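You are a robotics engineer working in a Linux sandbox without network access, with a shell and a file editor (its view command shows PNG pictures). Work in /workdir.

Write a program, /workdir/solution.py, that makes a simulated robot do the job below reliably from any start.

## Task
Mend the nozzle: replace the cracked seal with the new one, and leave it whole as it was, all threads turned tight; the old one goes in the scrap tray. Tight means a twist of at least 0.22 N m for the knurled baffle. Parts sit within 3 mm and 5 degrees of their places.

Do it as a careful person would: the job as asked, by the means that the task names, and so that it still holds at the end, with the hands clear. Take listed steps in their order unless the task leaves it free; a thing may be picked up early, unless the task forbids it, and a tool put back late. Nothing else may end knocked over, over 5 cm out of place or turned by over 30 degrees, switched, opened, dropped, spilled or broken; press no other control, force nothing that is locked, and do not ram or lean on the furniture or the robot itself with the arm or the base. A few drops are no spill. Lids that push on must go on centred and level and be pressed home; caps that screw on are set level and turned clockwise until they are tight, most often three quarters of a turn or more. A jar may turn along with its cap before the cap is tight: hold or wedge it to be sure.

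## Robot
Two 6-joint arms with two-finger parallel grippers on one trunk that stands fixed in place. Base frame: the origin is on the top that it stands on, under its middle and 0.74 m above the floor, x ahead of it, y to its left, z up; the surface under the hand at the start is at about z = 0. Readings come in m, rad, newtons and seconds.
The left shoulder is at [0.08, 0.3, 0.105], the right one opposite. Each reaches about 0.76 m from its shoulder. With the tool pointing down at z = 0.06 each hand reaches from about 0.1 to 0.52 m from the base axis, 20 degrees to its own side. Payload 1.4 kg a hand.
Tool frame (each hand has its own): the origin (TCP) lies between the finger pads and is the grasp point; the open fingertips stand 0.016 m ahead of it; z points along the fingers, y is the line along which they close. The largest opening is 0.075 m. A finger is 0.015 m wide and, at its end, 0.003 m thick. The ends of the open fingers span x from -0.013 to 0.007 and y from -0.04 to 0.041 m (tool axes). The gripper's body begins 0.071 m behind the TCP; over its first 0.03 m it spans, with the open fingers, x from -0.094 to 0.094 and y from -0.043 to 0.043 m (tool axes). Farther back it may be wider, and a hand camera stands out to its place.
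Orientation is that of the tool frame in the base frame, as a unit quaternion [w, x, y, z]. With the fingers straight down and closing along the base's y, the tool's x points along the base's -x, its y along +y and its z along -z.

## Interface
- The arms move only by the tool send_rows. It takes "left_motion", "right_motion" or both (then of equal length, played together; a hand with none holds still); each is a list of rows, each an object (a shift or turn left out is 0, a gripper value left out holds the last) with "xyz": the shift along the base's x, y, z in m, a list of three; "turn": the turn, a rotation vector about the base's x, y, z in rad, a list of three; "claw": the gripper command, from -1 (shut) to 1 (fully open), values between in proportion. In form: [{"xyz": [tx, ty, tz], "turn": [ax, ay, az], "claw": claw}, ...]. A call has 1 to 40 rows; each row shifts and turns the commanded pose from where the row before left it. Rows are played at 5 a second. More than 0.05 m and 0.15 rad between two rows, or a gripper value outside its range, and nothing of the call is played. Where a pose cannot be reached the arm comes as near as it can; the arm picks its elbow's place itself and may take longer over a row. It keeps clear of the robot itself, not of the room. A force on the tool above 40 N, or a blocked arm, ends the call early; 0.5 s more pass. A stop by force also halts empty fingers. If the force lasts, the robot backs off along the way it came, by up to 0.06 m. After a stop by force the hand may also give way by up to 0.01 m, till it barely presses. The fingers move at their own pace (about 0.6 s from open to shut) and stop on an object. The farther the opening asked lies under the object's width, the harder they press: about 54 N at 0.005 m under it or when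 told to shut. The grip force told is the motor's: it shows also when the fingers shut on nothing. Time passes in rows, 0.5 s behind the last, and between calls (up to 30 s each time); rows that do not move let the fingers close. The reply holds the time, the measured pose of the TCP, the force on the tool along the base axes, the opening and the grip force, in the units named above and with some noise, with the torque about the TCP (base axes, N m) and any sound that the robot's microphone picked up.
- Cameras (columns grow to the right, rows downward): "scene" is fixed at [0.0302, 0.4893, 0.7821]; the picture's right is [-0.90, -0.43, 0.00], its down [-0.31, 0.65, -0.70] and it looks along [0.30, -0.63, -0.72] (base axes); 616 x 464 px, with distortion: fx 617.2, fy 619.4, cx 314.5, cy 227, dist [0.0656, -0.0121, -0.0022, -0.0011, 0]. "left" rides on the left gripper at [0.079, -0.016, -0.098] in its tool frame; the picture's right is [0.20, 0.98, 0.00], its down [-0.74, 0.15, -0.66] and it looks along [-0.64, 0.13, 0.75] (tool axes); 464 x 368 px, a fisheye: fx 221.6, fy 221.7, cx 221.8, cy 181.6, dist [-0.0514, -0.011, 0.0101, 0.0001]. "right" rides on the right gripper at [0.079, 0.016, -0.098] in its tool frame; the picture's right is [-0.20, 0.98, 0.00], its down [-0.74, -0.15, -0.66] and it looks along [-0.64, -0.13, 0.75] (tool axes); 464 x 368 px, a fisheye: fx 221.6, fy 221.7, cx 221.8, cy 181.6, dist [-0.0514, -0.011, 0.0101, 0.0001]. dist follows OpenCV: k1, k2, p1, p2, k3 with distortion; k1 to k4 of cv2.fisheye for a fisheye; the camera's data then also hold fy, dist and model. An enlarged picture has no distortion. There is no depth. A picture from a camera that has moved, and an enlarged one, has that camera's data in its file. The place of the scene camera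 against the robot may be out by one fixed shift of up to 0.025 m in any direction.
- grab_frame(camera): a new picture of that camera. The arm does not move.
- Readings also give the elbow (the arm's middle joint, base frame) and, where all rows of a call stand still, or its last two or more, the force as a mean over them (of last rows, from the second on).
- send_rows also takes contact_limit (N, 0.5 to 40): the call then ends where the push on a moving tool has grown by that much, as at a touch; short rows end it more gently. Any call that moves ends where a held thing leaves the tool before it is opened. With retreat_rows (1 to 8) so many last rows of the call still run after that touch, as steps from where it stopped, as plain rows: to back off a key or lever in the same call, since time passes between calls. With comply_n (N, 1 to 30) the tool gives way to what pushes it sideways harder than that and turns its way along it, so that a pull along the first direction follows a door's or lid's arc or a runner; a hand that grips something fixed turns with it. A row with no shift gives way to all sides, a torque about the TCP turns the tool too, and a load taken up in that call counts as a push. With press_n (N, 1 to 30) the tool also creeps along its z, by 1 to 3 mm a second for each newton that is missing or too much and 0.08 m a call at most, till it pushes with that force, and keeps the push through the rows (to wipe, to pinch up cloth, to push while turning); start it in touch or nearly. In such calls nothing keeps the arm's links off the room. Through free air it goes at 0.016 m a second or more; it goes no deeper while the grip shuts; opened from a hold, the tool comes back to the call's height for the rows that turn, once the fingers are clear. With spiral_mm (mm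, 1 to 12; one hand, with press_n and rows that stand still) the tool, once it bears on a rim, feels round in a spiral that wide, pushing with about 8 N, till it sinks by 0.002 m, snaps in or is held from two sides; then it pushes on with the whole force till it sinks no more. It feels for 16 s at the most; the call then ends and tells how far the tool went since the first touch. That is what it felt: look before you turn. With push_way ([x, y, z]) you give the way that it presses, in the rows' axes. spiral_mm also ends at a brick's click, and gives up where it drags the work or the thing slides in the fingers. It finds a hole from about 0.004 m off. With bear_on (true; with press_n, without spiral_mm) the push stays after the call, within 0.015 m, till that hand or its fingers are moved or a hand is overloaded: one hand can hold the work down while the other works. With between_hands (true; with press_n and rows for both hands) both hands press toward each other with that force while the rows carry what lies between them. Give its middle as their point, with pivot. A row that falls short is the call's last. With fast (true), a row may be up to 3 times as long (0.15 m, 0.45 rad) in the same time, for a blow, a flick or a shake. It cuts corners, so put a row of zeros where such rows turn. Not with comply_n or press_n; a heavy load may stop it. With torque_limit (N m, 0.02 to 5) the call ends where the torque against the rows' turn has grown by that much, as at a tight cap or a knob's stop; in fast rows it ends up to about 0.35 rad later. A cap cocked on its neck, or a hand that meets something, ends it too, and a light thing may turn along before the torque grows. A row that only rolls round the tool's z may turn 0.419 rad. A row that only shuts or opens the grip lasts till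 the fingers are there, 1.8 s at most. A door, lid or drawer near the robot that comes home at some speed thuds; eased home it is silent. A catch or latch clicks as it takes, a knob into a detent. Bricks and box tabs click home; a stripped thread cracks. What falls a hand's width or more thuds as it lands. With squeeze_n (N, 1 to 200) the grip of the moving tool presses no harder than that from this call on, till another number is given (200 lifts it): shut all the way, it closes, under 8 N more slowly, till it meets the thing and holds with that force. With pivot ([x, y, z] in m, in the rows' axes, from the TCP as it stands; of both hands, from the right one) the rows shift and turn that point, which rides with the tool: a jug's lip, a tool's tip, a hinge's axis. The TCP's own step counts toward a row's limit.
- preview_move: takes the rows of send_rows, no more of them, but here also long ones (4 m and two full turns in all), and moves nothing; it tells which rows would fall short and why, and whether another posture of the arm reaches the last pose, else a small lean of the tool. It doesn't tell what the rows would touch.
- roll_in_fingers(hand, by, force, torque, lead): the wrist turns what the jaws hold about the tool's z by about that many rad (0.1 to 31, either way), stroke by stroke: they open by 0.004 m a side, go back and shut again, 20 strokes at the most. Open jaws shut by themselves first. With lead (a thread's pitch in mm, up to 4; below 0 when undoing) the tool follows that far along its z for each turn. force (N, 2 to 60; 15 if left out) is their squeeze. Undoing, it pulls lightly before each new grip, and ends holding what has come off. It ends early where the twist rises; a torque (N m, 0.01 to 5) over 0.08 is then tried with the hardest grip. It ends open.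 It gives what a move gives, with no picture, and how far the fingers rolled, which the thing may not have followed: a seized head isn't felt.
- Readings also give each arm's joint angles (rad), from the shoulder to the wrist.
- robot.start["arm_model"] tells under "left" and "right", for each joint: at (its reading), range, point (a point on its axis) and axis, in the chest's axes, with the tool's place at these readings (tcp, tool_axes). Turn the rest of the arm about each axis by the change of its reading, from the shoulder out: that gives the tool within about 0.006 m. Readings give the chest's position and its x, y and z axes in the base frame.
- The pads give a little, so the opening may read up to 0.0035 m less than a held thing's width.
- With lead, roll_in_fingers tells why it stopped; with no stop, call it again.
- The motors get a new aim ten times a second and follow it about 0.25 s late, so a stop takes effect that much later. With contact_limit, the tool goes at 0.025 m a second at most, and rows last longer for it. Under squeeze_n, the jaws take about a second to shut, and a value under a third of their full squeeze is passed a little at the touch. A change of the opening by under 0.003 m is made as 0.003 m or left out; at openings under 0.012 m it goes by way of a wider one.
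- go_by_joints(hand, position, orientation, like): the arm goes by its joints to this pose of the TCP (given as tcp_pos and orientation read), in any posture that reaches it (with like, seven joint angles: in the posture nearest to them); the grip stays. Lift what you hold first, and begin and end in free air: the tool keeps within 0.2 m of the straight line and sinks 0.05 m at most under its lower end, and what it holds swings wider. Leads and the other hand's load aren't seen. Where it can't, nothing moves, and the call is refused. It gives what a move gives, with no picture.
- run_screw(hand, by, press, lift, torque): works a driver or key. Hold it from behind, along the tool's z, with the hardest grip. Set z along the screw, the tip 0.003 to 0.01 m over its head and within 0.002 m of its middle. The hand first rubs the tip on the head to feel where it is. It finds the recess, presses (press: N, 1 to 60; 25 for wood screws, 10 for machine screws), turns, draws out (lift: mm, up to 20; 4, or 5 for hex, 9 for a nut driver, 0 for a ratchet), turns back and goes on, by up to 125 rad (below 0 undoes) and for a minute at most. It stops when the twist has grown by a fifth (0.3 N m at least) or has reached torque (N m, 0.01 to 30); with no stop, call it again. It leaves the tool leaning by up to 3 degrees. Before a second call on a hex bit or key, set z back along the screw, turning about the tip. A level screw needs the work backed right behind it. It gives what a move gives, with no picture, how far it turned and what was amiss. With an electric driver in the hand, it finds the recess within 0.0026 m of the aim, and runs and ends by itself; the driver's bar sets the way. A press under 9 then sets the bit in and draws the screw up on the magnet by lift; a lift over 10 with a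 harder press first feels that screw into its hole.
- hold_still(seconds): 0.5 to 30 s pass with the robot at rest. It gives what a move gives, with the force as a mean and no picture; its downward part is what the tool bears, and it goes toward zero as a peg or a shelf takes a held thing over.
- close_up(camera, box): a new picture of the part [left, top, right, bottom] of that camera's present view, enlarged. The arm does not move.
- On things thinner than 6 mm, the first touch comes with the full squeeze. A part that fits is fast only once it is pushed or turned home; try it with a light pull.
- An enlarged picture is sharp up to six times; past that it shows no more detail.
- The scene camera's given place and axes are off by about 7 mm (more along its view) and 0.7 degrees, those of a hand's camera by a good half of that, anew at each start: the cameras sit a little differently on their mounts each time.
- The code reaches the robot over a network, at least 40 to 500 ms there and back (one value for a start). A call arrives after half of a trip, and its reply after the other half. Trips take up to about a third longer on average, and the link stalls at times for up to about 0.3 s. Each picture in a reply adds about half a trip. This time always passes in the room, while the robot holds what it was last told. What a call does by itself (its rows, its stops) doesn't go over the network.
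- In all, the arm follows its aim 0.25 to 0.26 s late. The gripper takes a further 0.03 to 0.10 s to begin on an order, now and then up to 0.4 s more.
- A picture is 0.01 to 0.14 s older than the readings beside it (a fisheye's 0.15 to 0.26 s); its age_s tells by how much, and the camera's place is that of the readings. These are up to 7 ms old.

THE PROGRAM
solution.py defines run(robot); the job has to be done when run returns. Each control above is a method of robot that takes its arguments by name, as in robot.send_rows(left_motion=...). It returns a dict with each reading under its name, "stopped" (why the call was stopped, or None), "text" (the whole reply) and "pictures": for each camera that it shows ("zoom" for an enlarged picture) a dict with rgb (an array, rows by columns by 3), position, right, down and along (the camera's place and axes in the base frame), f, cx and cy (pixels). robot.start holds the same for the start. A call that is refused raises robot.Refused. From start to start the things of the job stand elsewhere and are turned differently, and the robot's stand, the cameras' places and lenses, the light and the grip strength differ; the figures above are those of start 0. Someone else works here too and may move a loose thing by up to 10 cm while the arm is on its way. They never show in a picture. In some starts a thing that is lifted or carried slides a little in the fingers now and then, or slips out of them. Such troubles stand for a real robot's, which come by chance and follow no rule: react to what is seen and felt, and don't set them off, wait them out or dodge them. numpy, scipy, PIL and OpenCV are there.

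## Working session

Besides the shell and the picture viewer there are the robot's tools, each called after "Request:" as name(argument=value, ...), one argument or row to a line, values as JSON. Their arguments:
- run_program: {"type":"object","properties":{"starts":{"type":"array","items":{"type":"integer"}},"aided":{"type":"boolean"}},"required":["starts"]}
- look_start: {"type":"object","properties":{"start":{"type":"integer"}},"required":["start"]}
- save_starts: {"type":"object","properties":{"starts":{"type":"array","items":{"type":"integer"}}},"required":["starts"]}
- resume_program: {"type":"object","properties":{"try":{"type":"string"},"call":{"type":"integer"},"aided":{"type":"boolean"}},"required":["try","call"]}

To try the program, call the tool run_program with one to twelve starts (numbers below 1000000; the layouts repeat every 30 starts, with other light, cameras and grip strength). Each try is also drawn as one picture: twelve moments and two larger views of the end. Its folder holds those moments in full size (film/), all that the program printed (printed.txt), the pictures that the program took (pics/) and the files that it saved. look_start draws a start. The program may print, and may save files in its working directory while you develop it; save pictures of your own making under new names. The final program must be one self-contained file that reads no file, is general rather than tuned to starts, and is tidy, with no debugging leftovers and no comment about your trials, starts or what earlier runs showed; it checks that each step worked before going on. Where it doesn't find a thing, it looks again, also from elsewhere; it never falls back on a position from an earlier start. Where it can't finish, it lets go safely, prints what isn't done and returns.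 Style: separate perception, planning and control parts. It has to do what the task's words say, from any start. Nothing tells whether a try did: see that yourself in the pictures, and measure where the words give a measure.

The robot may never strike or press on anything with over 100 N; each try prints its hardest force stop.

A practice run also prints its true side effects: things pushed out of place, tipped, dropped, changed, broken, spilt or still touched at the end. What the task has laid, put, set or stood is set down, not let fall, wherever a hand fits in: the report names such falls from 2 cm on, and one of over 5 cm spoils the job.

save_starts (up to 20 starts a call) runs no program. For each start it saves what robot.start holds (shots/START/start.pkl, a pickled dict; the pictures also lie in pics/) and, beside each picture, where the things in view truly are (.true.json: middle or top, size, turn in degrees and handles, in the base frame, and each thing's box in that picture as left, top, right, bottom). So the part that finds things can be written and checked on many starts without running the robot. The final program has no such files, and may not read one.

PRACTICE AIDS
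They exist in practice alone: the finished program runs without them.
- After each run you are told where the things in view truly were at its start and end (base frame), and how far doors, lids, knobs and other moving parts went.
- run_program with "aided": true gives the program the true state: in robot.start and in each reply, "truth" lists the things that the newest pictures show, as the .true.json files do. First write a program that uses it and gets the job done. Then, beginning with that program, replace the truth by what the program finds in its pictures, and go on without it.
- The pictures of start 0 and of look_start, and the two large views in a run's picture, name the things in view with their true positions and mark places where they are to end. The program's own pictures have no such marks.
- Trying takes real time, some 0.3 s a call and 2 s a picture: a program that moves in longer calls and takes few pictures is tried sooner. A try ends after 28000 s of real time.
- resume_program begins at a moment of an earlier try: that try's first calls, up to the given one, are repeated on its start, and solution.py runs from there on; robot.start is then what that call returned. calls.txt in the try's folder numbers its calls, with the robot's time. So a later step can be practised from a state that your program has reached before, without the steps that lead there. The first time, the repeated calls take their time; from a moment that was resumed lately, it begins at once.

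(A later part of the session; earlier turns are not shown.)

Request:
run_program(
  starts=[3,28,10,17,2,5,1,9,14,25,11,19],
  aided=true,
)

```text
start 3: the program ran to its end; ended at 732 s after 410 calls; force stops 0; side effects: none; picture: runs/020_start3/film.png
truly, at the start (base frame, m): new seal middle [0.161, 0.118, 0.006], turned 2.0 degrees; flow ring middle [0.315, -0.131, 0.054], turned -45.0 degrees; pattern sleeve middle [0.315, -0.131, 0.078], turned -45.0 degrees; toothed ring middle [0.315, -0.131, 0.1], turned -45.0 degrees; knurled baffle middle [0.315, -0.131, 0.114], turned -45.0 degrees; cracked seal middle [0.315, -0.131, 0.042], turned -45.0 degrees; scrap tray top [0.488, -0.297, 0.004], turned -45.0 degrees; scrap tray middle [0.488, -0.297, 0.015], turned -45.0 degrees; leaflet middle [0.476, -0.007, 0.133], turned -43.0 degrees
truly, at the end (base frame, m): new seal middle [0.314, -0.132, 0.042], turned -42.0 degrees; flow ring middle [0.315, -0.131, 0.054], turned -44.0 degrees; pattern sleeve middle [0.314, -0.131, 0.078], turned -44.0 degrees; toothed ring middle [0.315, -0.13, 0.1], turned -43.0 degrees; knurled baffle middle [0.315, -0.131, 0.114], turned -69.0 degrees; cracked seal middle [0.487, -0.297, 0.01], turned -31.0 degrees; scrap tray top [0.488, -0.297, 0.004], turned -45.0 degrees; leaflet middle [0.476, -0.007, 0.133], turned -43.0 degrees; scrap tray middle [0.488, -0.297, 0.015], turned -45.0 degrees
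Trying to put on the new seal: the new seal catches on the stem.
Trying to put on the toothed ring: the toothed ring is no longer where it was.
The nozzle is mended.
breakaway [0.08 0.39 0.49 0.48 0.43 0.35 0.35 0.32 0.29 0.24 0.22 0.21 0.2  0.18 0.14 0.16]
calls 410 pics 87 sim 732 cpu 73

start 28: the program ran to its end; ended at 695 s after 411 calls; force stops 0; side effects: none; picture: runs/020_start28/film.png
truly, at the start (base frame, m): new seal middle [0.148, -0.171, 0.006], turned 47.0 degrees; flow ring middle [0.23, -0.115, 0.054], turned -90.0 degrees; pattern sleeve middle [0.23, -0.115, 0.078], turned -90.0 degrees; toothed ring middle [0.23, -0.115, 0.1], turned -90.0 degrees; knurled baffle middle [0.23, -0.115, 0.114], turned -90.0 degrees; cracked seal middle [0.23, -0.115, 0.042], turned -90.0 degrees; scrap tray top [0.235, -0.355, 0.004], turned -90.0 degrees; leaflet middle [0.437, -0.238, 0.133], turned -81.0 degrees; scrap tray middle [0.235, -0.355, 0.015], turned -90.0 degrees
truly, at the end (base frame, m): new seal middle [0.23, -0.116, 0.042], turned -49.0 degrees; flow ring middle [0.231, -0.114, 0.054], turned -86.0 degrees; pattern sleeve middle [0.231, -0.114, 0.078], turned -89.0 degrees; toothed ring middle [0.23, -0.115, 0.1], turned -84.0 degrees; knurled baffle middle [0.23, -0.115, 0.114], turned -142.0 degrees; cracked seal middle [0.232, -0.355, 0.01], turned -137.0 degrees; scrap tray top [0.235, -0.355, 0.004], turned -90.0 degrees; leaflet middle [0.437, -0.238, 0.133], turned -81.0 degrees; scrap tray middle [0.235, -0.355, 0.015], turned -90.0 degrees; gauge rest middle [0.275, 0.75, 0.01], turned -90.0 degrees; inlet strainer middle [0.185, 0.89, 0.015], turned -90.0 degrees
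Trying to take off the toothed ring: the toothed ring is not between the fingers.
The nozzle is mended.
breakaway [0.14 0.42 0.58 0.59 0.56 0.48 0.39 0.3  0.23 0.09 0.26 0.44 0.56 0.69 0.6  0.57]
calls 411 pics 81 sim 695 cpu 62

start 10: the program ran to its end; ended at 906 s after 543 calls; force stops 0; side effects: none; picture: runs/020_start10/film.png
truly, at the start (base frame, m): new seal middle [0.325, 0.156, 0.006], turned -56.0 degrees; flow ring middle [0.28, -0.065, 0.054], turned -90.0 degrees; pattern sleeve middle [0.28, -0.065, 0.078], turned -90.0 degrees; toothed ring middle [0.28, -0.065, 0.1], turned -90.0 degrees; knurled baffle middle [0.28, -0.065, 0.114], turned -90.0 degrees; cracked seal middle [0.28, -0.065, 0.042], turned -90.0 degrees; scrap tray top [0.285, -0.305, 0.004], turned -90.0 degrees; scrap tray middle [0.285, -0.305, 0.015], turned -90.0 degrees; leaflet middle [0.534, -0.071, 0.133], turned -97.0 degrees
truly, at the end (base frame, m): new seal middle [0.279, -0.065, 0.041], turned -68.0 degrees; flow ring middle [0.28, -0.064, 0.054], turned -90.0 degrees; pattern sleeve middle [0.28, -0.064, 0.078], turned -89.0 degrees; toothed ring middle [0.279, -0.065, 0.1], turned -89.0 degrees; knurled baffle middle [0.28, -0.065, 0.114], turned -153.0 degrees; cracked seal middle [0.284, -0.305, 0.01], turned -136.0 degrees; scrap tray top [0.285, -0.305, 0.004], turned -90.0 degrees; leaflet middle [0.534, -0.071, 0.133], turned -97.0 degrees; scrap tray middle [0.285, -0.305, 0.015], turned -90.0 degrees; gauge rest middle [0.325, 0.8, 0.01], turned -90.0 degrees
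Trying to put on the flow ring: the flow ring catches on the stem.
Trying to turn the baffle tight: the knurled baffle does not go tight.
The nozzle is mended.
breakaway [0.1  0.3  0.39 0.32 0.21 0.09 0.2  0.44 0.51 0.65 0.81 0.94 1.05 1.03 0.92 0.82]
calls 543 pics 83 sim 906 cpu 77

start 17: the program ran to its end; ended at 662 s after 376 calls; force stops 0; side effects: none; picture: runs/020_start17/film.png
truly, at the start (base frame, m): new seal middle [0.154, 0.039, 0.006], turned -137.0 degrees; flow ring middle [0.315, -0.131, 0.054], turned -45.0 degrees; pattern sleeve middle [0.315, -0.131, 0.078], turned -45.0 degrees; toothed ring middle [0.315, -0.131, 0.1], turned -45.0 degrees; knurled baffle middle [0.315, -0.131, 0.114], turned -45.0 degrees; cracked seal middle [0.315, -0.131, 0.042], turned -45.0 degrees; scrap tray top [0.488, -0.297, 0.004], turned -45.0 degrees; scrap tray middle [0.488, -0.297, 0.015], turned -45.0 degrees; leaflet middle [0.496, 0.034, 0.133], turned -46.0 degrees
truly, at the end (base frame, m): new seal middle [0.314, -0.13, 0.041], turned -178.0 degrees; flow ring middle [0.315, -0.132, 0.054], turned -45.0 degrees; pattern sleeve middle [0.314, -0.13, 0.078], turned -44.0 degrees; toothed ring middle [0.314, -0.131, 0.1], turned -42.0 degrees; knurled baffle middle [0.315, -0.131, 0.114], turned -99.0 degrees; cracked seal middle [0.488, -0.296, 0.01], turned -32.0 degrees; scrap tray top [0.488, -0.297, 0.004], turned -45.0 degrees; leaflet middle [0.496, 0.034, 0.133], turned -46.0 degrees; scrap tray middle [0.488, -0.297, 0.015], turned -45.0 degrees
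Trying to put on the new seal: the new seal is not on its seat.
The nozzle is mended.
breakaway [0.04 0.27 0.55 0.5  0.4  0.31 0.14 0.17 0.35 0.47 0.62 0.76 0.88 0.95 0.81 0.83]
calls 376 pics 74 sim 662 cpu 63

start 2: the program ran to its end; ended at 717 s after 401 calls; force stops 0; side effects: none; picture: runs/020_start2/film.png
truly, at the start (base frame, m): new seal middle [0.267, 0.148, 0.006], turned -107.0 degrees; flow ring middle [0.28, -0.065, 0.054], turned -90.0 degrees; pattern sleeve middle [0.28, -0.065, 0.078], turned -90.0 degrees; toothed ring middle [0.28, -0.065, 0.1], turned -90.0 degrees; knurled baffle middle [0.28, -0.065, 0.114], turned -90.0 degrees; cracked seal middle [0.28, -0.065, 0.042], turned -90.0 degrees; scrap tray top [0.285, -0.305, 0.004], turned -90.0 degrees; scrap tray middle [0.285, -0.305, 0.015], turned -90.0 degrees; leaflet middle [0.501, 0.031, 0.133], turned -101.0 degrees
truly, at the end (base frame, m): new seal middle [0.28, -0.065, 0.042], turned -124.0 degrees; flow ring middle [0.28, -0.066, 0.054], turned -89.0 degrees; pattern sleeve middle [0.28, -0.066, 0.078], turned -88.0 degrees; toothed ring middle [0.279, -0.065, 0.1], turned -90.0 degrees; knurled baffle middle [0.28, -0.065, 0.114], turned -143.0 degrees; cracked seal middle [0.285, -0.306, 0.01], turned -135.0 degrees; scrap tray top [0.285, -0.305, 0.004], turned -90.0 degrees; leaflet middle [0.501, 0.031, 0.133], turned -101.0 degrees; scrap tray middle [0.285, -0.305, 0.015], turned -90.0 degrees; gauge rest middle [0.325, 0.8, 0.01], turned -90.0 degrees
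The nozzle is mended.
breakaway [0.19 0.32 0.49 0.55 0.46 0.36 0.3  0.13 0.14 0.37 0.52 0.57 0.71 0.67 0.59 0.54]
calls 401 pics 77 sim 717 cpu 91

start 5: the program ran to its end; ended at 757 s after 409 calls; force stops 0; side effects: none; picture: runs/020_start5/film.png
truly, at the start (base frame, m): new seal middle [0.262, 0.13, 0.006], turned 153.0 degrees; flow ring middle [0.23, -0.115, 0.054], turned -90.0 degrees; pattern sleeve middle [0.23, -0.115, 0.078], turned -90.0 degrees; toothed ring middle [0.23, -0.115, 0.1], turned -90.0 degrees; knurled baffle middle [0.23, -0.115, 0.114], turned -90.0 degrees; scrap tray top [0.235, -0.355, 0.004], turned -90.0 degrees; scrap tray middle [0.235, -0.355, 0.015], turned -90.0 degrees; leaflet middle [0.542, -0.044, 0.133], turned -81.0 degrees
truly, at the end (base frame, m): new seal middle [0.23, -0.115, 0.042], turned 134.0 degrees; flow ring middle [0.23, -0.116, 0.054], turned -88.0 degrees; pattern sleeve middle [0.23, -0.116, 0.078], turned -90.0 degrees; toothed ring middle [0.23, -0.116, 0.1], turned -88.0 degrees; knurled baffle middle [0.23, -0.115, 0.114], turned -174.0 degrees; cracked seal middle [0.231, -0.356, 0.01], turned -136.0 degrees; scrap tray top [0.235, -0.355, 0.004], turned -90.0 degrees; scrap tray middle [0.235, -0.355, 0.015], turned -90.0 degrees; leaflet middle [0.542, -0.044, 0.133], turned -81.0 degrees; gauge rest middle [0.275, 0.75, 0.01], turned -90.0 degrees; inlet strainer middle [0.185, 0.89, 0.015], turned -90.0 degrees
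Trying to bring the new seal within easy reach: the fingers do not get round the new seal.
The nozzle is mended.
breakaway [0.13 0.35 0.53 0.5  0.42 0.39 0.35 0.24 0.07 0.12 0.32 0.45 0.56 0.69 0.61 0.56]
calls 409 pics 79 sim 757 cpu 70

start 1: the program ran to its end; ended at 675 s after 367 calls; force stops 0; side effects: none; picture: runs/020_start1/film.png
truly, at the start (base frame, m): new seal middle [0.228, -0.201, 0.006], turned 118.0 degrees; flow ring middle [0.315, -0.131, 0.054], turned -45.0 degrees; pattern sleeve middle [0.315, -0.131, 0.078], turned -45.0 degrees; toothed ring middle [0.315, -0.131, 0.1], turned -45.0 degrees; knurled baffle middle [0.315, -0.131, 0.114], turned -45.0 degrees; cracked seal middle [0.315, -0.131, 0.042], turned -45.0 degrees; scrap tray top [0.488, -0.297, 0.004], turned -45.0 degrees; scrap tray middle [0.488, -0.297, 0.015], turned -45.0 degrees; leaflet middle [0.479, 0.11, 0.133], turned -60.0 degrees
truly, at the end (base frame, m): new seal middle [0.314, -0.131, 0.042], turned 123.0 degrees; flow ring middle [0.315, -0.13, 0.054], turned -44.0 degrees; pattern sleeve middle [0.315, -0.131, 0.078], turned -44.0 degrees; toothed ring middle [0.315, -0.132, 0.1], turned -44.0 degrees; knurled baffle middle [0.315, -0.131, 0.114], turned -95.0 degrees; cracked seal middle [0.489, -0.296, 0.01], turned -33.0 degrees; scrap tray top [0.488, -0.297, 0.004], turned -45.0 degrees; scrap tray middle [0.488, -0.297, 0.015], turned -45.0 degrees; leaflet middle [0.479, 0.11, 0.133], turned -60.0 degrees
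The nozzle is mended.
breakaway [0.14 0.43 0.68 0.68 0.61 0.54 0.49 0.4  0.41 0.36 0.35 0.28 0.3  0.26 0.21 0.2 ]
calls 367 pics 74 sim 675 cpu 61

start 9: the program ran to its end; ended at 742 s after 393 calls; force stops 0; side effects: none; picture: runs/020_start9/film.png
truly, at the start (base frame, m): new seal middle [0.115, -0.064, 0.006], turned 129.0 degrees; flow ring middle [0.23, -0.115, 0.054], turned -90.0 degrees; pattern sleeve middle [0.23, -0.115, 0.078], turned -90.0 degrees; toothed ring middle [0.23, -0.115, 0.1], turned -90.0 degrees; knurled baffle middle [0.23, -0.115, 0.114], turned -90.0 degrees; cracked seal middle [0.23, -0.115, 0.042], turned -90.0 degrees; scrap tray top [0.235, -0.355, 0.004], turned -90.0 degrees; scrap tray middle [0.235, -0.355, 0.015], turned -90.0 degrees; leaflet middle [0.514, -0.057, 0.133], turned -106.0 degrees
truly, at the end (base frame, m): new seal middle [0.229, -0.115, 0.042], turned 98.0 degrees; flow ring middle [0.231, -0.114, 0.054], turned -89.0 degrees; pattern sleeve middle [0.23, -0.116, 0.078], turned -89.0 degrees; toothed ring middle [0.23, -0.115, 0.1], turned -89.0 degrees; knurled baffle middle [0.23, -0.115, 0.114], turned -146.0 degrees; cracked seal middle [0.231, -0.354, 0.01], turned -135.0 degrees; scrap tray top [0.235, -0.353, 0.004], turned -90.0 degrees; scrap tray middle [0.235, -0.353, 0.015], turned -90.0 degrees; leaflet middle [0.514, -0.057, 0.133], turned -106.0 degrees; gauge rest middle [0.275, 0.75, 0.01], turned -90.0 degrees; inlet strainer middle [0.185, 0.89, 0.015], turned -90.0 degrees
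Trying to take off the knurled baffle: something is in the way of the knurled baffle.
Trying to take off the knurled baffle: something is in the way of the knurled baffle.
Trying to put on the new seal: the new seal catches on the stem.
The nozzle is mended.
breakaway [0.15 0.43 0.59 0.81 0.67 0.7  0.56 0.49 0.43 0.41 0.38 0.36 0.3  0.25 0.29 0.25]
calls 393 pics 78 sim 742 cpu 75

start 14: the program ran to its end; ended at 734 s after 411 calls; force stops 0; side effects: none; picture: runs/020_start14/film.png
truly, at the start (base frame, m): new seal middle [0.368, -0.246, 0.006], turned -36.0 degrees; flow ring middle [0.315, -0.131, 0.054], turned -45.0 degrees; pattern sleeve middle [0.315, -0.131, 0.078], turned -45.0 degrees; toothed ring middle [0.315, -0.131, 0.1], turned -45.0 degrees; knurled baffle middle [0.315, -0.131, 0.114], turned -45.0 degrees; cracked seal middle [0.315, -0.131, 0.042], turned -45.0 degrees; scrap tray top [0.488, -0.297, 0.004], turned -45.0 degrees; scrap tray middle [0.488, -0.297, 0.015], turned -45.0 degrees; leaflet middle [0.507, 0.064, 0.133], turned -65.0 degrees
truly, at the end (base frame, m): new seal middle [0.314, -0.13, 0.042], turned -17.0 degrees; flow ring middle [0.314, -0.13, 0.054], turned -44.0 degrees; pattern sleeve middle [0.314, -0.131, 0.078], turned -44.0 degrees; toothed ring middle [0.314, -0.131, 0.1], turned -44.0 degrees; knurled baffle middle [0.315, -0.131, 0.114], turned -69.0 degrees; cracked seal middle [0.487, -0.295, 0.01], turned -33.0 degrees; scrap tray top [0.488, -0.297, 0.004], turned -45.0 degrees; leaflet middle [0.507, 0.064, 0.133], turned -65.0 degrees; scrap tray middle [0.488, -0.297, 0.015], turned -45.0 degrees
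The nozzle is mended.
breakaway [0.07 0.44 0.7  0.73 0.65 0.63 0.53 0.5  0.43 0.37 0.32 0.34 0.28 0.23 0.2  0.21]
calls 411 pics 78 sim 734 cpu 63

start 25: the program ran to its end; ended at 587 s after 346 calls; force stops 0; side effects: none; picture: runs/020_start25/film.png
truly, at the start (base frame, m): new seal middle [0.331, -0.258, 0.006], turned -111.0 degrees; flow ring middle [0.315, -0.131, 0.054], turned -45.0 degrees; pattern sleeve middle [0.315, -0.131, 0.078], turned -45.0 degrees; toothed ring middle [0.315, -0.131, 0.1], turned -45.0 degrees; knurled baffle middle [0.315, -0.131, 0.114], turned -45.0 degrees; cracked seal middle [0.315, -0.131, 0.042], turned -45.0 degrees; scrap tray top [0.488, -0.297, 0.004], turned -45.0 degrees; scrap tray middle [0.488, -0.297, 0.015], turned -45.0 degrees; leaflet middle [0.598, 0.048, 0.133], turned -44.0 degrees
truly, at the end (base frame, m): new seal middle [0.315, -0.131, 0.041], turned -94.0 degrees; flow ring middle [0.315, -0.131, 0.054], turned -42.0 degrees; pattern sleeve middle [0.314, -0.131, 0.078], turned -41.0 degrees; toothed ring middle [0.315, -0.13, 0.1], turned -42.0 degrees; knurled baffle middle [0.266, -0.052, 0.008], turned 176.0 degrees; cracked seal middle [0.487, -0.296, 0.01], turned -33.0 degrees; scrap tray top [0.488, -0.297, 0.004], turned -45.0 degrees; scrap tray middle [0.488, -0.297, 0.015], turned -45.0 degrees
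Trying to put on the knurled baffle: the knurled baffle is not between the fingers.
Trying to put on the knurled baffle: the knurled baffle is no longer where it was.
Trying to put on the knurled baffle: the knurled baffle is no longer where it was.
Trying to put on the knurled baffle: the knurled baffle is no longer where it was.
Stopped: no way was found to put on the knurled baffle. Not done: put on the knurled baffle; turn the baffle tight; see that the cracked seal is still in the tray.
calls 346 pics 92 sim 587 cpu 87

start 11: the program ran to its end; ended at 478 s after 256 calls; force stops 0; side effects: none; picture: runs/020_start11/film.png
truly, at the start (base frame, m): new seal middle [0.147, 0.111, 0.006], turned 16.0 degrees; flow ring middle [0.28, -0.065, 0.054], turned -90.0 degrees; pattern sleeve middle [0.28, -0.065, 0.078], turned -90.0 degrees; toothed ring middle [0.28, -0.065, 0.1], turned -90.0 degrees; knurled baffle middle [0.28, -0.065, 0.114], turned -90.0 degrees; cracked seal middle [0.28, -0.065, 0.042], turned -90.0 degrees; scrap tray top [0.285, -0.305, 0.004], turned -90.0 degrees; scrap tray middle [0.285, -0.305, 0.015], turned -90.0 degrees; leaflet middle [0.585, -0.045, 0.133], turned -90.0 degrees
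truly, at the end (base frame, m): new seal middle [0.28, -0.065, 0.042], turned -16.0 degrees; flow ring middle [0.169, 0.019, 0.008], turned -66.0 degrees; pattern sleeve middle [0.169, -0.17, 0.016], turned -87.0 degrees; toothed ring middle [0.398, -0.132, 0.006], turned -110.0 degrees; knurled baffle middle [0.172, -0.061, 0.008], turned 110.0 degrees; cracked seal middle [0.284, -0.312, 0.01], turned -135.0 degrees; scrap tray top [0.284, -0.311, 0.004], turned -90.0 degrees; scrap tray middle [0.284, -0.311, 0.015], turned -90.0 degrees; gauge rest middle [0.325, 0.8, 0.01], turned -90.0 degrees; leaflet middle [0.585, -0.045, 0.133], turned -90.0 degrees
Trying to put on the flow ring: the fingers do not get round the flow ring.
Trying to put on the flow ring: the flow ring is no longer where it was.
Trying to put on the flow ring: the flow ring is no longer where it was.
Trying to put on the flow ring: the flow ring is no longer where it was.
Stopped: no way was found to put on the flow ring. Not done: put on the flow ring; put on the pattern sleeve; put on the toothed ring; put on the knurled baffle; turn the baffle tight; see that the cracked seal is still in the tray.
calls 256 pics 57 sim 478 cpu 69

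start 19: the program ran to its end; ended at 760 s after 414 calls; force stops 0; side effects: none; picture: runs/020_start19/film.png
truly, at the start (base frame, m): new seal middle [0.379, -0.094, 0.006], turned 168.0 degrees; flow ring middle [0.23, -0.115, 0.054], turned -90.0 degrees; pattern sleeve middle [0.23, -0.115, 0.078], turned -90.0 degrees; toothed ring middle [0.23, -0.115, 0.1], turned -90.0 degrees; knurled baffle middle [0.23, -0.115, 0.114], turned -90.0 degrees; cracked seal middle [0.23, -0.115, 0.042], turned -90.0 degrees; scrap tray top [0.235, -0.355, 0.004], turned -90.0 degrees; scrap tray middle [0.235, -0.355, 0.015], turned -90.0 degrees; leaflet middle [0.552, -0.046, 0.133], turned -86.0 degrees
truly, at the end (base frame, m): new seal middle [0.23, -0.115, 0.042], turned -177.0 degrees; flow ring middle [0.229, -0.114, 0.054], turned -89.0 degrees; pattern sleeve middle [0.229, -0.115, 0.078], turned -88.0 degrees; toothed ring middle [0.23, -0.115, 0.1], turned -89.0 degrees; knurled baffle middle [0.23, -0.115, 0.114], turned -141.0 degrees; cracked seal middle [0.235, -0.355, 0.01], turned -137.0 degrees; scrap tray top [0.235, -0.355, 0.004], turned -90.0 degrees; scrap tray middle [0.235, -0.355, 0.015], turned -90.0 degrees; leaflet middle [0.552, -0.046, 0.133], turned -86.0 degrees; gauge rest middle [0.275, 0.75, 0.01], turned -90.0 degrees; inlet strainer middle [0.185, 0.89, 0.015], turned -90.0 degrees
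Trying to put on the new seal: the fingers do not get round the new seal.
Trying to put on the flow ring: the flow ring is no longer where it was.
The nozzle is mended.
breakaway [0.1  0.3  0.38 0.38 0.31 0.26 0.09 0.22 0.42 0.52 0.69 0.7  0.63 0.48 0.48 0.49]
calls 414 pics 81 sim 760 cpu 76
```

```bash
cd /workdir && mkdir -p bak && cp -r src bak/src_v2 && wc -l src/*.py dev/*.py && cat mk.sh && cat src/a_geometry.py src/b_shapes.py src/c_fit.py
```

```text
   112 src/a_geometry.py
   122 src/b_shapes.py
   140 src/c_fit.py
    91 src/d_search.py
   104 src/e_things.py
   171 src/f_reach.py
   180 src/g_plan.py
   139 src/h_arm.py
   174 src/i_eyes.py
   284 src/j_job.py
    54 dev/base.py
    24 dev/calib.py
    23 dev/e1.py
    10 dev/e2.py
    18 dev/e3.py
    17 dev/e4.py
    11 dev/e5.py
    25 dev/e6.py
    44 dev/e7.py
    26 dev/e8.py
    12 dev/kin.py
    23 dev/lib.py
    11 dev/mix.py
     6 dev/pics.py
    22 dev/shapes.py
     9 dev/t1.py
    15 dev/t2.py
     9 dev/t3.py
   118 dev/vis.py
    75 dev/wrap.py
  2069 total
#!/bin/bash
cd /workdir; cat src/*.py dev/wrap.py "$@" > solution.py; python3 -m py_compile solution.py
"""Replace the cracked seal of a fog nozzle with the new one and put the nozzle together again."""
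import itertools

import cv2
import numpy as np
from scipy.spatial import ConvexHull
from scipy.spatial.transform import Rotation

# ======================================================================================
# Geometry: poses are 4 x 4 matrices, lengths are in metres and angles in radians
# ======================================================================================

MM = 0.001
DEG = np.pi / 180
X, Y, Z = np.eye(3)


def unit(v):
    return v / (np.linalg.norm(v, axis=-1, keepdims=True) + 1e-12)


def rot(vector):
    return cv2.Rodrigues(np.asarray(vector, float))[0]


def rotvec(R):
    return Rotation.from_matrix(R).as_rotvec()


def pose(R=np.eye(3), p=(0, 0, 0)):
    T = np.eye(4)
    T[:3, :3], T[:3, 3] = R, p
    return T


def shift(x=0.0, y=0.0, z=0.0):
    return pose(p=(x, y, z))


def upright(p, yaw=0.0):
    return pose(rot(Z * yaw), p)


def inv(T):
    return pose(T[:3, :3].T, -T[:3, :3].T @ T[:3, 3])


def apply(T, points):
    return np.asarray(points) @ T[:3, :3].T + T[:3, 3]


def twist(x):
    return pose(rot(x[3:]), x[:3])


def untwist(T):
    return np.r_[T[:3, 3], rotvec(T[:3, :3])]


def gap_between(T, goal):
    """Shift and turn, in the outer frame's axes, that lead from one pose to another."""
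    return np.r_[goal[:3, 3] - T[:3, 3], rotvec(goal[:3, :3] @ T[:3, :3].T)]


def blend(T, goal, share):
    d = gap_between(T, goal) * share
    return pose(rot(d[3:]) @ T[:3, :3], T[:3, 3] + d[:3])


def nearest_rotation(M):
    U, _, Vt = np.linalg.svd(M)
    return U @ Vt


def wrap(angle):
    return (angle + np.pi) % (2 * np.pi) - np.pi


def heading(v):
    return np.arctan2(v[1], v[0])


def tilt_of(T):
    return np.arccos(np.clip(T[2, 2], -1, 1))


def apart(a, b):
    """Distance between two points, seen from above."""
    return float(np.hypot(a[0] - b[0], a[1] - b[1]))


def jacobian(function, size, step=1e-5):
    base = function(np.zeros(size))
    return np.stack([(function(d * step) - base) / step for d in np.eye(size)], -1)


FINGERS_DOWN = pose(np.diag([-1.0, 1.0, -1.0]))


def hand_at(p, yaw, lean=0.0):
    """Tool pose with the fingers down and the camera looking along yaw; they lean that way too."""
    return upright(p, yaw) @ pose(rot(-Y * lean)) @ FINGERS_DOWN


def polar(centre, radius, bearing, z=0.0):
    return np.array([centre[0] + radius * np.cos(bearing), centre[1] + radius * np.sin(bearing), z])


def yaw_of_hand(T):
    return heading(-T[:3, 0])


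# ======================================================================================
# Perception, part 1: the shapes of things
# ======================================================================================

# How the colour on the inner side of an outline differs from that on its outer side.
ANY = (0, 0, 0)
DARK = (-0.577, -0.577, -0.577)
LIGHT = (0.577, 0.577, 0.577)
RED = (1, -0.8, -0.2)
ORANGE = (0.7, 0, -0.7)
GOLD = (0.4, 0.4, -0.8)
GREEN = (-0.9, 0.9, 0)


def edge_points(centre, tangent, radius, outward, cue, shown=True):
    """Rows of: centre (3), tangent (3), rounding radius, outward way (3), colour cue (3), shown."""
    n = len(centre)
    tangent, outward, cue = (np.broadcast_to(v, (n, 3)) for v in (tangent, outward, cue))
    return np.c_[centre, tangent, np.full(n, radius), outward, cue, np.broadcast_to(shown, n)]


def edge(a, b, outward, cue, n, radius=0.0, shown=True):
    a, b = np.array(a, float), np.array(b, float)
    along = (np.arange(n)[:, None] + 0.5) / n
    return edge_points(a + along * (b - a), unit(b - a), radius, outward, cue, shown)


def slab_span(start, way, low, high):
    way = np.where(abs(way) < 1e-9, 1e-9, way)
    a, b = (np.asarray(low) - start) / way, (np.asarray(high) - start) / way
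    return np.minimum(a, b), np.maximum(a, b)


def behind_box(eye, points, low, high):
    enter, leave = slab_span(eye, points - eye, low, high)
    return np.minimum(leave.min(1), 1) > np.maximum(enter.max(1), 0)


def behind_tube(eye, points, radius, bore, low, high):
    way = points - eye
    a, b, c = (way[:, :2] ** 2).sum(1) + 1e-15, way[:, :2] @ eye[:2], eye[:2] @ eye[:2]
    square = b * b - a * (c - radius ** 2)
    root = np.sqrt(np.maximum(square, 0))
    enter, leave = slab_span(eye[2], way[:, 2], low, high)
    enter = np.maximum(np.maximum((-b - root) / a, enter), 0)
    leave = np.minimum(np.minimum((-b + root) / a, leave), 1)
    widest = np.maximum(*(a * t * t + 2 * b * t + c for t in (enter, leave)))
    return (square > 0) & (leave > enter) & (widest > bore ** 2)


class Lathe:
    """A round body. Its profile lists corners (radius in mm, height in mm, cue or None), from the
    bottom of the bore round the outside to the top of the bore. A corner with a colour cue is looked
    for where it bounds the body, one with the cue ANY also where it shows as a crease."""

    def __init__(self, profile, z=0.0, n=56):
        self.corners = np.array([c[:2] for c in profile], float) * MM + [0, z]
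        self.cues = [c[2] for c in profile]
        self.n = n

    def outline(self, eye):
        corners, rows = self.corners, [np.zeros((0, 14))]
        side = unit(np.roll(corners, -1, 0) - corners)
        normal = np.c_[side[:, 1], -side[:, 0]]
        angle = heading(eye) + (np.arange(self.n) + 0.5) * 2 * np.pi / self.n
        radial = np.c_[np.cos(angle), np.sin(angle), 0 * angle]
        tangent = np.c_[-radial[:, 1], radial[:, 0], 0 * angle]
        for i, ((r, z), cue) in enumerate(zip(corners, self.cues)):
            if cue is None:
                continue
            circle = radial * r + Z * z
            before, after = (radial * normal[k, 0] + Z * normal[k, 1] for k in (i - 1, i))
            facing_before, facing_after = (((eye - circle) * n).sum(1) for n in (before, after))
            outward = unit(before * abs(facing_after)[:, None] + after * abs(facing_before)[:, None])
            shown = np.maximum(facing_before, facing_after) > 0 if cue == ANY else facing_before * facing_after < 0
            rows.append(edge_points(circle, tangent, 0, outward, cue, shown))
            if i + 1 < len(corners) and self.cues[i + 1] and normal[i, 0] > 0.9:
                r1, z1 = corners[i + 1]
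                cosine = (r - (eye[2] - z) * normal[i, 1] / normal[i, 0]) / np.hypot(*eye[:2])
                for sign in (-1, 1):
                    out = rot(Z * (heading(eye) + sign * np.arccos(np.clip(cosine, -1, 1))))[:, 0]
                    rows.append(edge(out * r + Z * z, out * r1 + Z * z1, out, cue,
                                     int((z1 - z) / 0.0026) + 1, shown=abs(cosine) < 1))
        return np.vstack(rows)

    def hides(self, eye, points, grow=-0.4 * MM):
        hidden = np.zeros(len(points), bool)
        bore = min(self.corners[0, 0], self.corners[-1, 0])
        bottom, top = self.corners[:, 1].min() - grow, self.corners[:, 1].max() + grow
        for (r0, z0), (r1, z1) in zip(self.corners[:-1], self.corners[1:]):
            if z1 - z0 > 0.5 * MM:
                radius = (min(r0, r1) if grow < 0 else max(r0, r1)) + grow
                hidden |= behind_tube(eye, points, radius, bore - grow if bore else 0,
                                      max(z0 - max(grow, 0), bottom), min(z1 + max(grow, 0), top))
        return hidden


class Shape:
    """Round bodies and straight edges whose outline can be looked for, and boxes that hide some."""

    def __init__(self, lathes=(), edges=(), boxes=()):
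        self.lathes, self.edges, self.boxes = list(lathes), list(edges), boxes

    def outline(self, eye):
        """Points, tangents, outward normals, cues, visibility and owner (index of the lathe)."""
        groups = [lathe.outline(eye) for lathe in self.lathes] + self.edges
        owner = np.repeat(np.arange(len(groups)), [len(g) for g in groups])
        rows = np.vstack(groups)
        normal = unit(np.cross(rows[:, 3:6], rows[:, :3] - eye))
        normal *= np.where((normal * rows[:, 7:10]).sum(1) < 0, -1, 1)[:, None]
        points = rows[:, :3] + rows[:, 6:7] * normal
        return points, rows[:, 3:6], normal, rows[:, 10:13], (rows[:, 13] > 0) & ~self.hides(eye, points), owner

    def hides(self, eye, points, grow=-0.4 * MM):
        hidden = np.zeros(len(points), bool)
        for lathe in self.lathes:
            hidden |= lathe.hides(eye, points, grow)
        for low, high in self.boxes:
            hidden |= behind_box(eye, points, low, high)
        return hidden


# ======================================================================================
# Perception, part 2: fitting outlines to pictures
# ======================================================================================

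class View:
    """A picture with its lens and pose. Points are given in the camera's frame (right, down, along)."""

    def __init__(self, picture):
        self.lens = picture
        self.rgb = picture["rgb"]
        self.height, self.width = self.rgb.shape[:2]
        axes = np.c_[picture["right"], picture["down"], picture["along"]]
        self.pose = pose(nearest_rotation(axes), picture["position"])
        self.smooth = cv2.GaussianBlur(self.rgb.astype(np.float32), (0, 0), 0.7)
        self.level = max(float(np.median(self.smooth)), 30.0)
        self.blocked = np.zeros(self.rgb.shape[:2], np.uint8)

    def pixels(self, points):
        x, y, z = np.moveaxis(np.asarray(points), -1, 0)
        k = self.lens.get("dist")
        if self.lens.get("model") == "fisheye":
            r = np.hypot(x, y) + 1e-12
            t = np.minimum(np.arctan2(r, z), 1.5)
            t = t * (1 + k[0] * t ** 2 + k[1] * t ** 4 + k[2] * t ** 6 + k[3] * t ** 8)
            u, v = t * x / r, t * y / r
        else:
            u, v = (np.clip(w / np.maximum(z, 1e-3), -3, 3) for w in (x, y))
            if k is not None:
                r2 = np.minimum(u * u + v * v, 1.5)
                gain = 1 + k[0] * r2 + k[1] * r2 ** 2 + k[4] * r2 ** 3
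                u, v = (u * gain + 2 * k[2] * u * v + k[3] * (r2 + 2 * u * u),
                        v * gain + k[2] * (r2 + 2 * v * v) + 2 * k[3] * u * v)
        f = self.lens["f"]
        return np.stack([self.lens["cx"] + f * u, self.lens["cy"] + self.lens.get("fy", f) * v], -1)

    def shows(self, uv):
        u, v = np.moveaxis(uv, -1, 0)
        inside = (u > 3) & (v > 3) & (u < self.width - 4) & (v < self.height - 4)
        return inside & (self.blocked[np.where(inside, v, 0).astype(int), np.where(inside, u, 0).astype(int)] == 0)

    def colours(self, uv):
        flat = uv.astype(np.float32).reshape(len(uv), -1, 2)
        found = cv2.remap(self.smooth, flat[..., 0], flat[..., 1], cv2.INTER_LINEAR, borderMode=cv2.BORDER_REPLICATE)
        return found.reshape(*uv.shape[:-1], 3)

    def block(self, points):
        """Leave out of account what lies within this outline, given in the base frame."""
        points = apply(inv(self.pose), points)
        corners = [self.pixels(np.linspace(a, b, 6)) for a, b in zip(points, np.roll(points, -1, 0))]
        polygon = [np.vstack(corners).round().astype(np.int32)]
        cv2.fillPoly(self.blocked, polygon, 1)
        cv2.polylines(self.blocked, polygon, True, 1, 7)


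def project_outline(view, T, points, tangent, normal):
    uv = view.pixels(apply(T, points))
    along = unit(view.pixels(apply(T, points + tangent * 1e-4)) - uv)
    across = np.c_[along[:, 1], -along[:, 0]]
    across *= np.sign(((view.pixels(apply(T, points + normal * 1e-4)) - uv) * across).sum(1))[:, None]
    return uv, along, across


def contrast(view, inner, outer, cue):
    """How well the step between two colours suits the cue."""
    step = (inner - outer) / ((inner + outer).mean(-1, keepdims=True) / 4 + view.level / 2)
    return np.where(cue.any(-1), (step * cue).sum(-1), np.linalg.norm(step, axis=-1))


def trace_edges(view, uv, along, across, cue, reach):
    """For each point, the distance (pixels) to the likeliest edge across it, and that edge's weight."""
    steps = np.arange(-reach - 1.5, reach + 1.51, 0.5)
    grid = (uv[:, None, None] + across[:, None, None] * steps[:, None, None]
            + along[:, None, None] * np.array([-1.5, 0, 1.5])[:, None])
    colour = view.colours(grid).mean(2)
    strength, steps = contrast(view, colour[:, :-4], colour[:, 4:], cue[:, None]), steps[2:-2]
    left, mid, right = strength[:, :-2], strength[:, 1:-1], strength[:, 2:]
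    peak = (mid >= left) & (mid > right) & (mid > 0.05)
    merit = peak * np.sqrt(np.clip(mid, 0, 0.6)) * np.exp(-0.5 * (steps[1:-1] / reach) ** 2)
    best = np.arange(len(uv)), merit.argmax(1)
    found = merit[best] > 0
    bend = np.minimum(left[best] - 2 * mid[best] + right[best], -1e-9)
    offset = steps[1:-1][best[1]] + 0.25 * (left[best] - right[best]) / bend
    return np.where(found, offset, 0), np.where(found, np.minimum(mid[best] / 0.2, 1), 0)


class Fit:
    """The place of a shape that suits both the picture and what was expected.

    spread is the covariance, or the standard deviations, of the expected place in the shape's frame.
    Edges are looked for within reach of where they lie at the start. cover lists other shapes, with
    their places, that may hide this one."""

    def __init__(self, view, shape, expected, spread, reach=3 * MM, start=None, cover=()):
        prior = np.linalg.inv(spread) if np.ndim(spread) == 2 else np.diag(np.array(spread) ** -2.0)
        place = expected if start is None else start
        widest = reach * view.lens["f"] / np.linalg.norm(place[:3, 3] - view.pose[:3, 3])
        for band in [*np.geomspace(max(widest, 3), 2, 3 + int(np.log2(max(widest, 3) / 3))).round(), 2]:
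            T = inv(view.pose) @ place
            points, tangent, normal, cue, shown, self.owner = shape.outline(inv(T)[:3, 3])
            for other, at in cover:
                shown &= ~other.hides((inv(at) @ view.pose)[:3, 3], apply(inv(at) @ place, points), 1.5 * MM)
            uv, along, across = project_outline(view, T, points, tangent, normal)
            shown &= view.shows(uv)
            offset, weight = trace_edges(view, uv, along, across, cue, band)
            weight = weight * shown
            J = jacobian(lambda d: (view.pixels(apply(T @ twist(d), points)) * across).sum(1), 6)
            away, step = untwist(inv(expected) @ place), np.zeros(6)
            for cut in band * np.array([1.2, 0.8, 0.6, 0.6]):
                w = weight * np.clip(1 - ((offset - J @ step) / cut) ** 2, 0, 1) ** 2 / max(1, band / 3) ** 2
                self.information = J.T @ (J * w[:, None])
                step = np.linalg.solve(self.information + prior, J.T @ (w * offset) - prior @ away)
            place = place @ twist(step)
        self.place, self.in_camera, self.shown, self.uv = place, inv(view.pose) @ place, shown, uv
        self.support = weight * (abs(offset - J @ step) < 1)
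        self.score = self.support.sum() / max(shown.sum(), 30)

    def score_of(self, index):
        """The share of one round body's visible outline that the picture bears out."""
        own = self.owner == index
        return self.support[own].sum() / max(self.shown[own].sum(), 10)


def best_of(fits, enough):
    """The best of these fits; they are only worked out until one is good enough."""
    best = None
    for fit in fits:
        if best is None or fit.score > best.score:
            best = fit
        if best.score > enough:
            break
    return best


def fit_around(view, shape, expected, spread, step, rings=1, enough=0.75, cover=()):
    """The best fit from a grid of starts round the expected place."""
    grid = sorted(itertools.product(range(-rings, rings + 1), repeat=2), key=lambda cell: np.hypot(*cell))
    starts = (expected @ shift(i * step, j * step) for i, j in grid)
    return best_of((Fit(view, shape, expected, spread, 0.8 * step, start, cover) for start in starts), enough)
```

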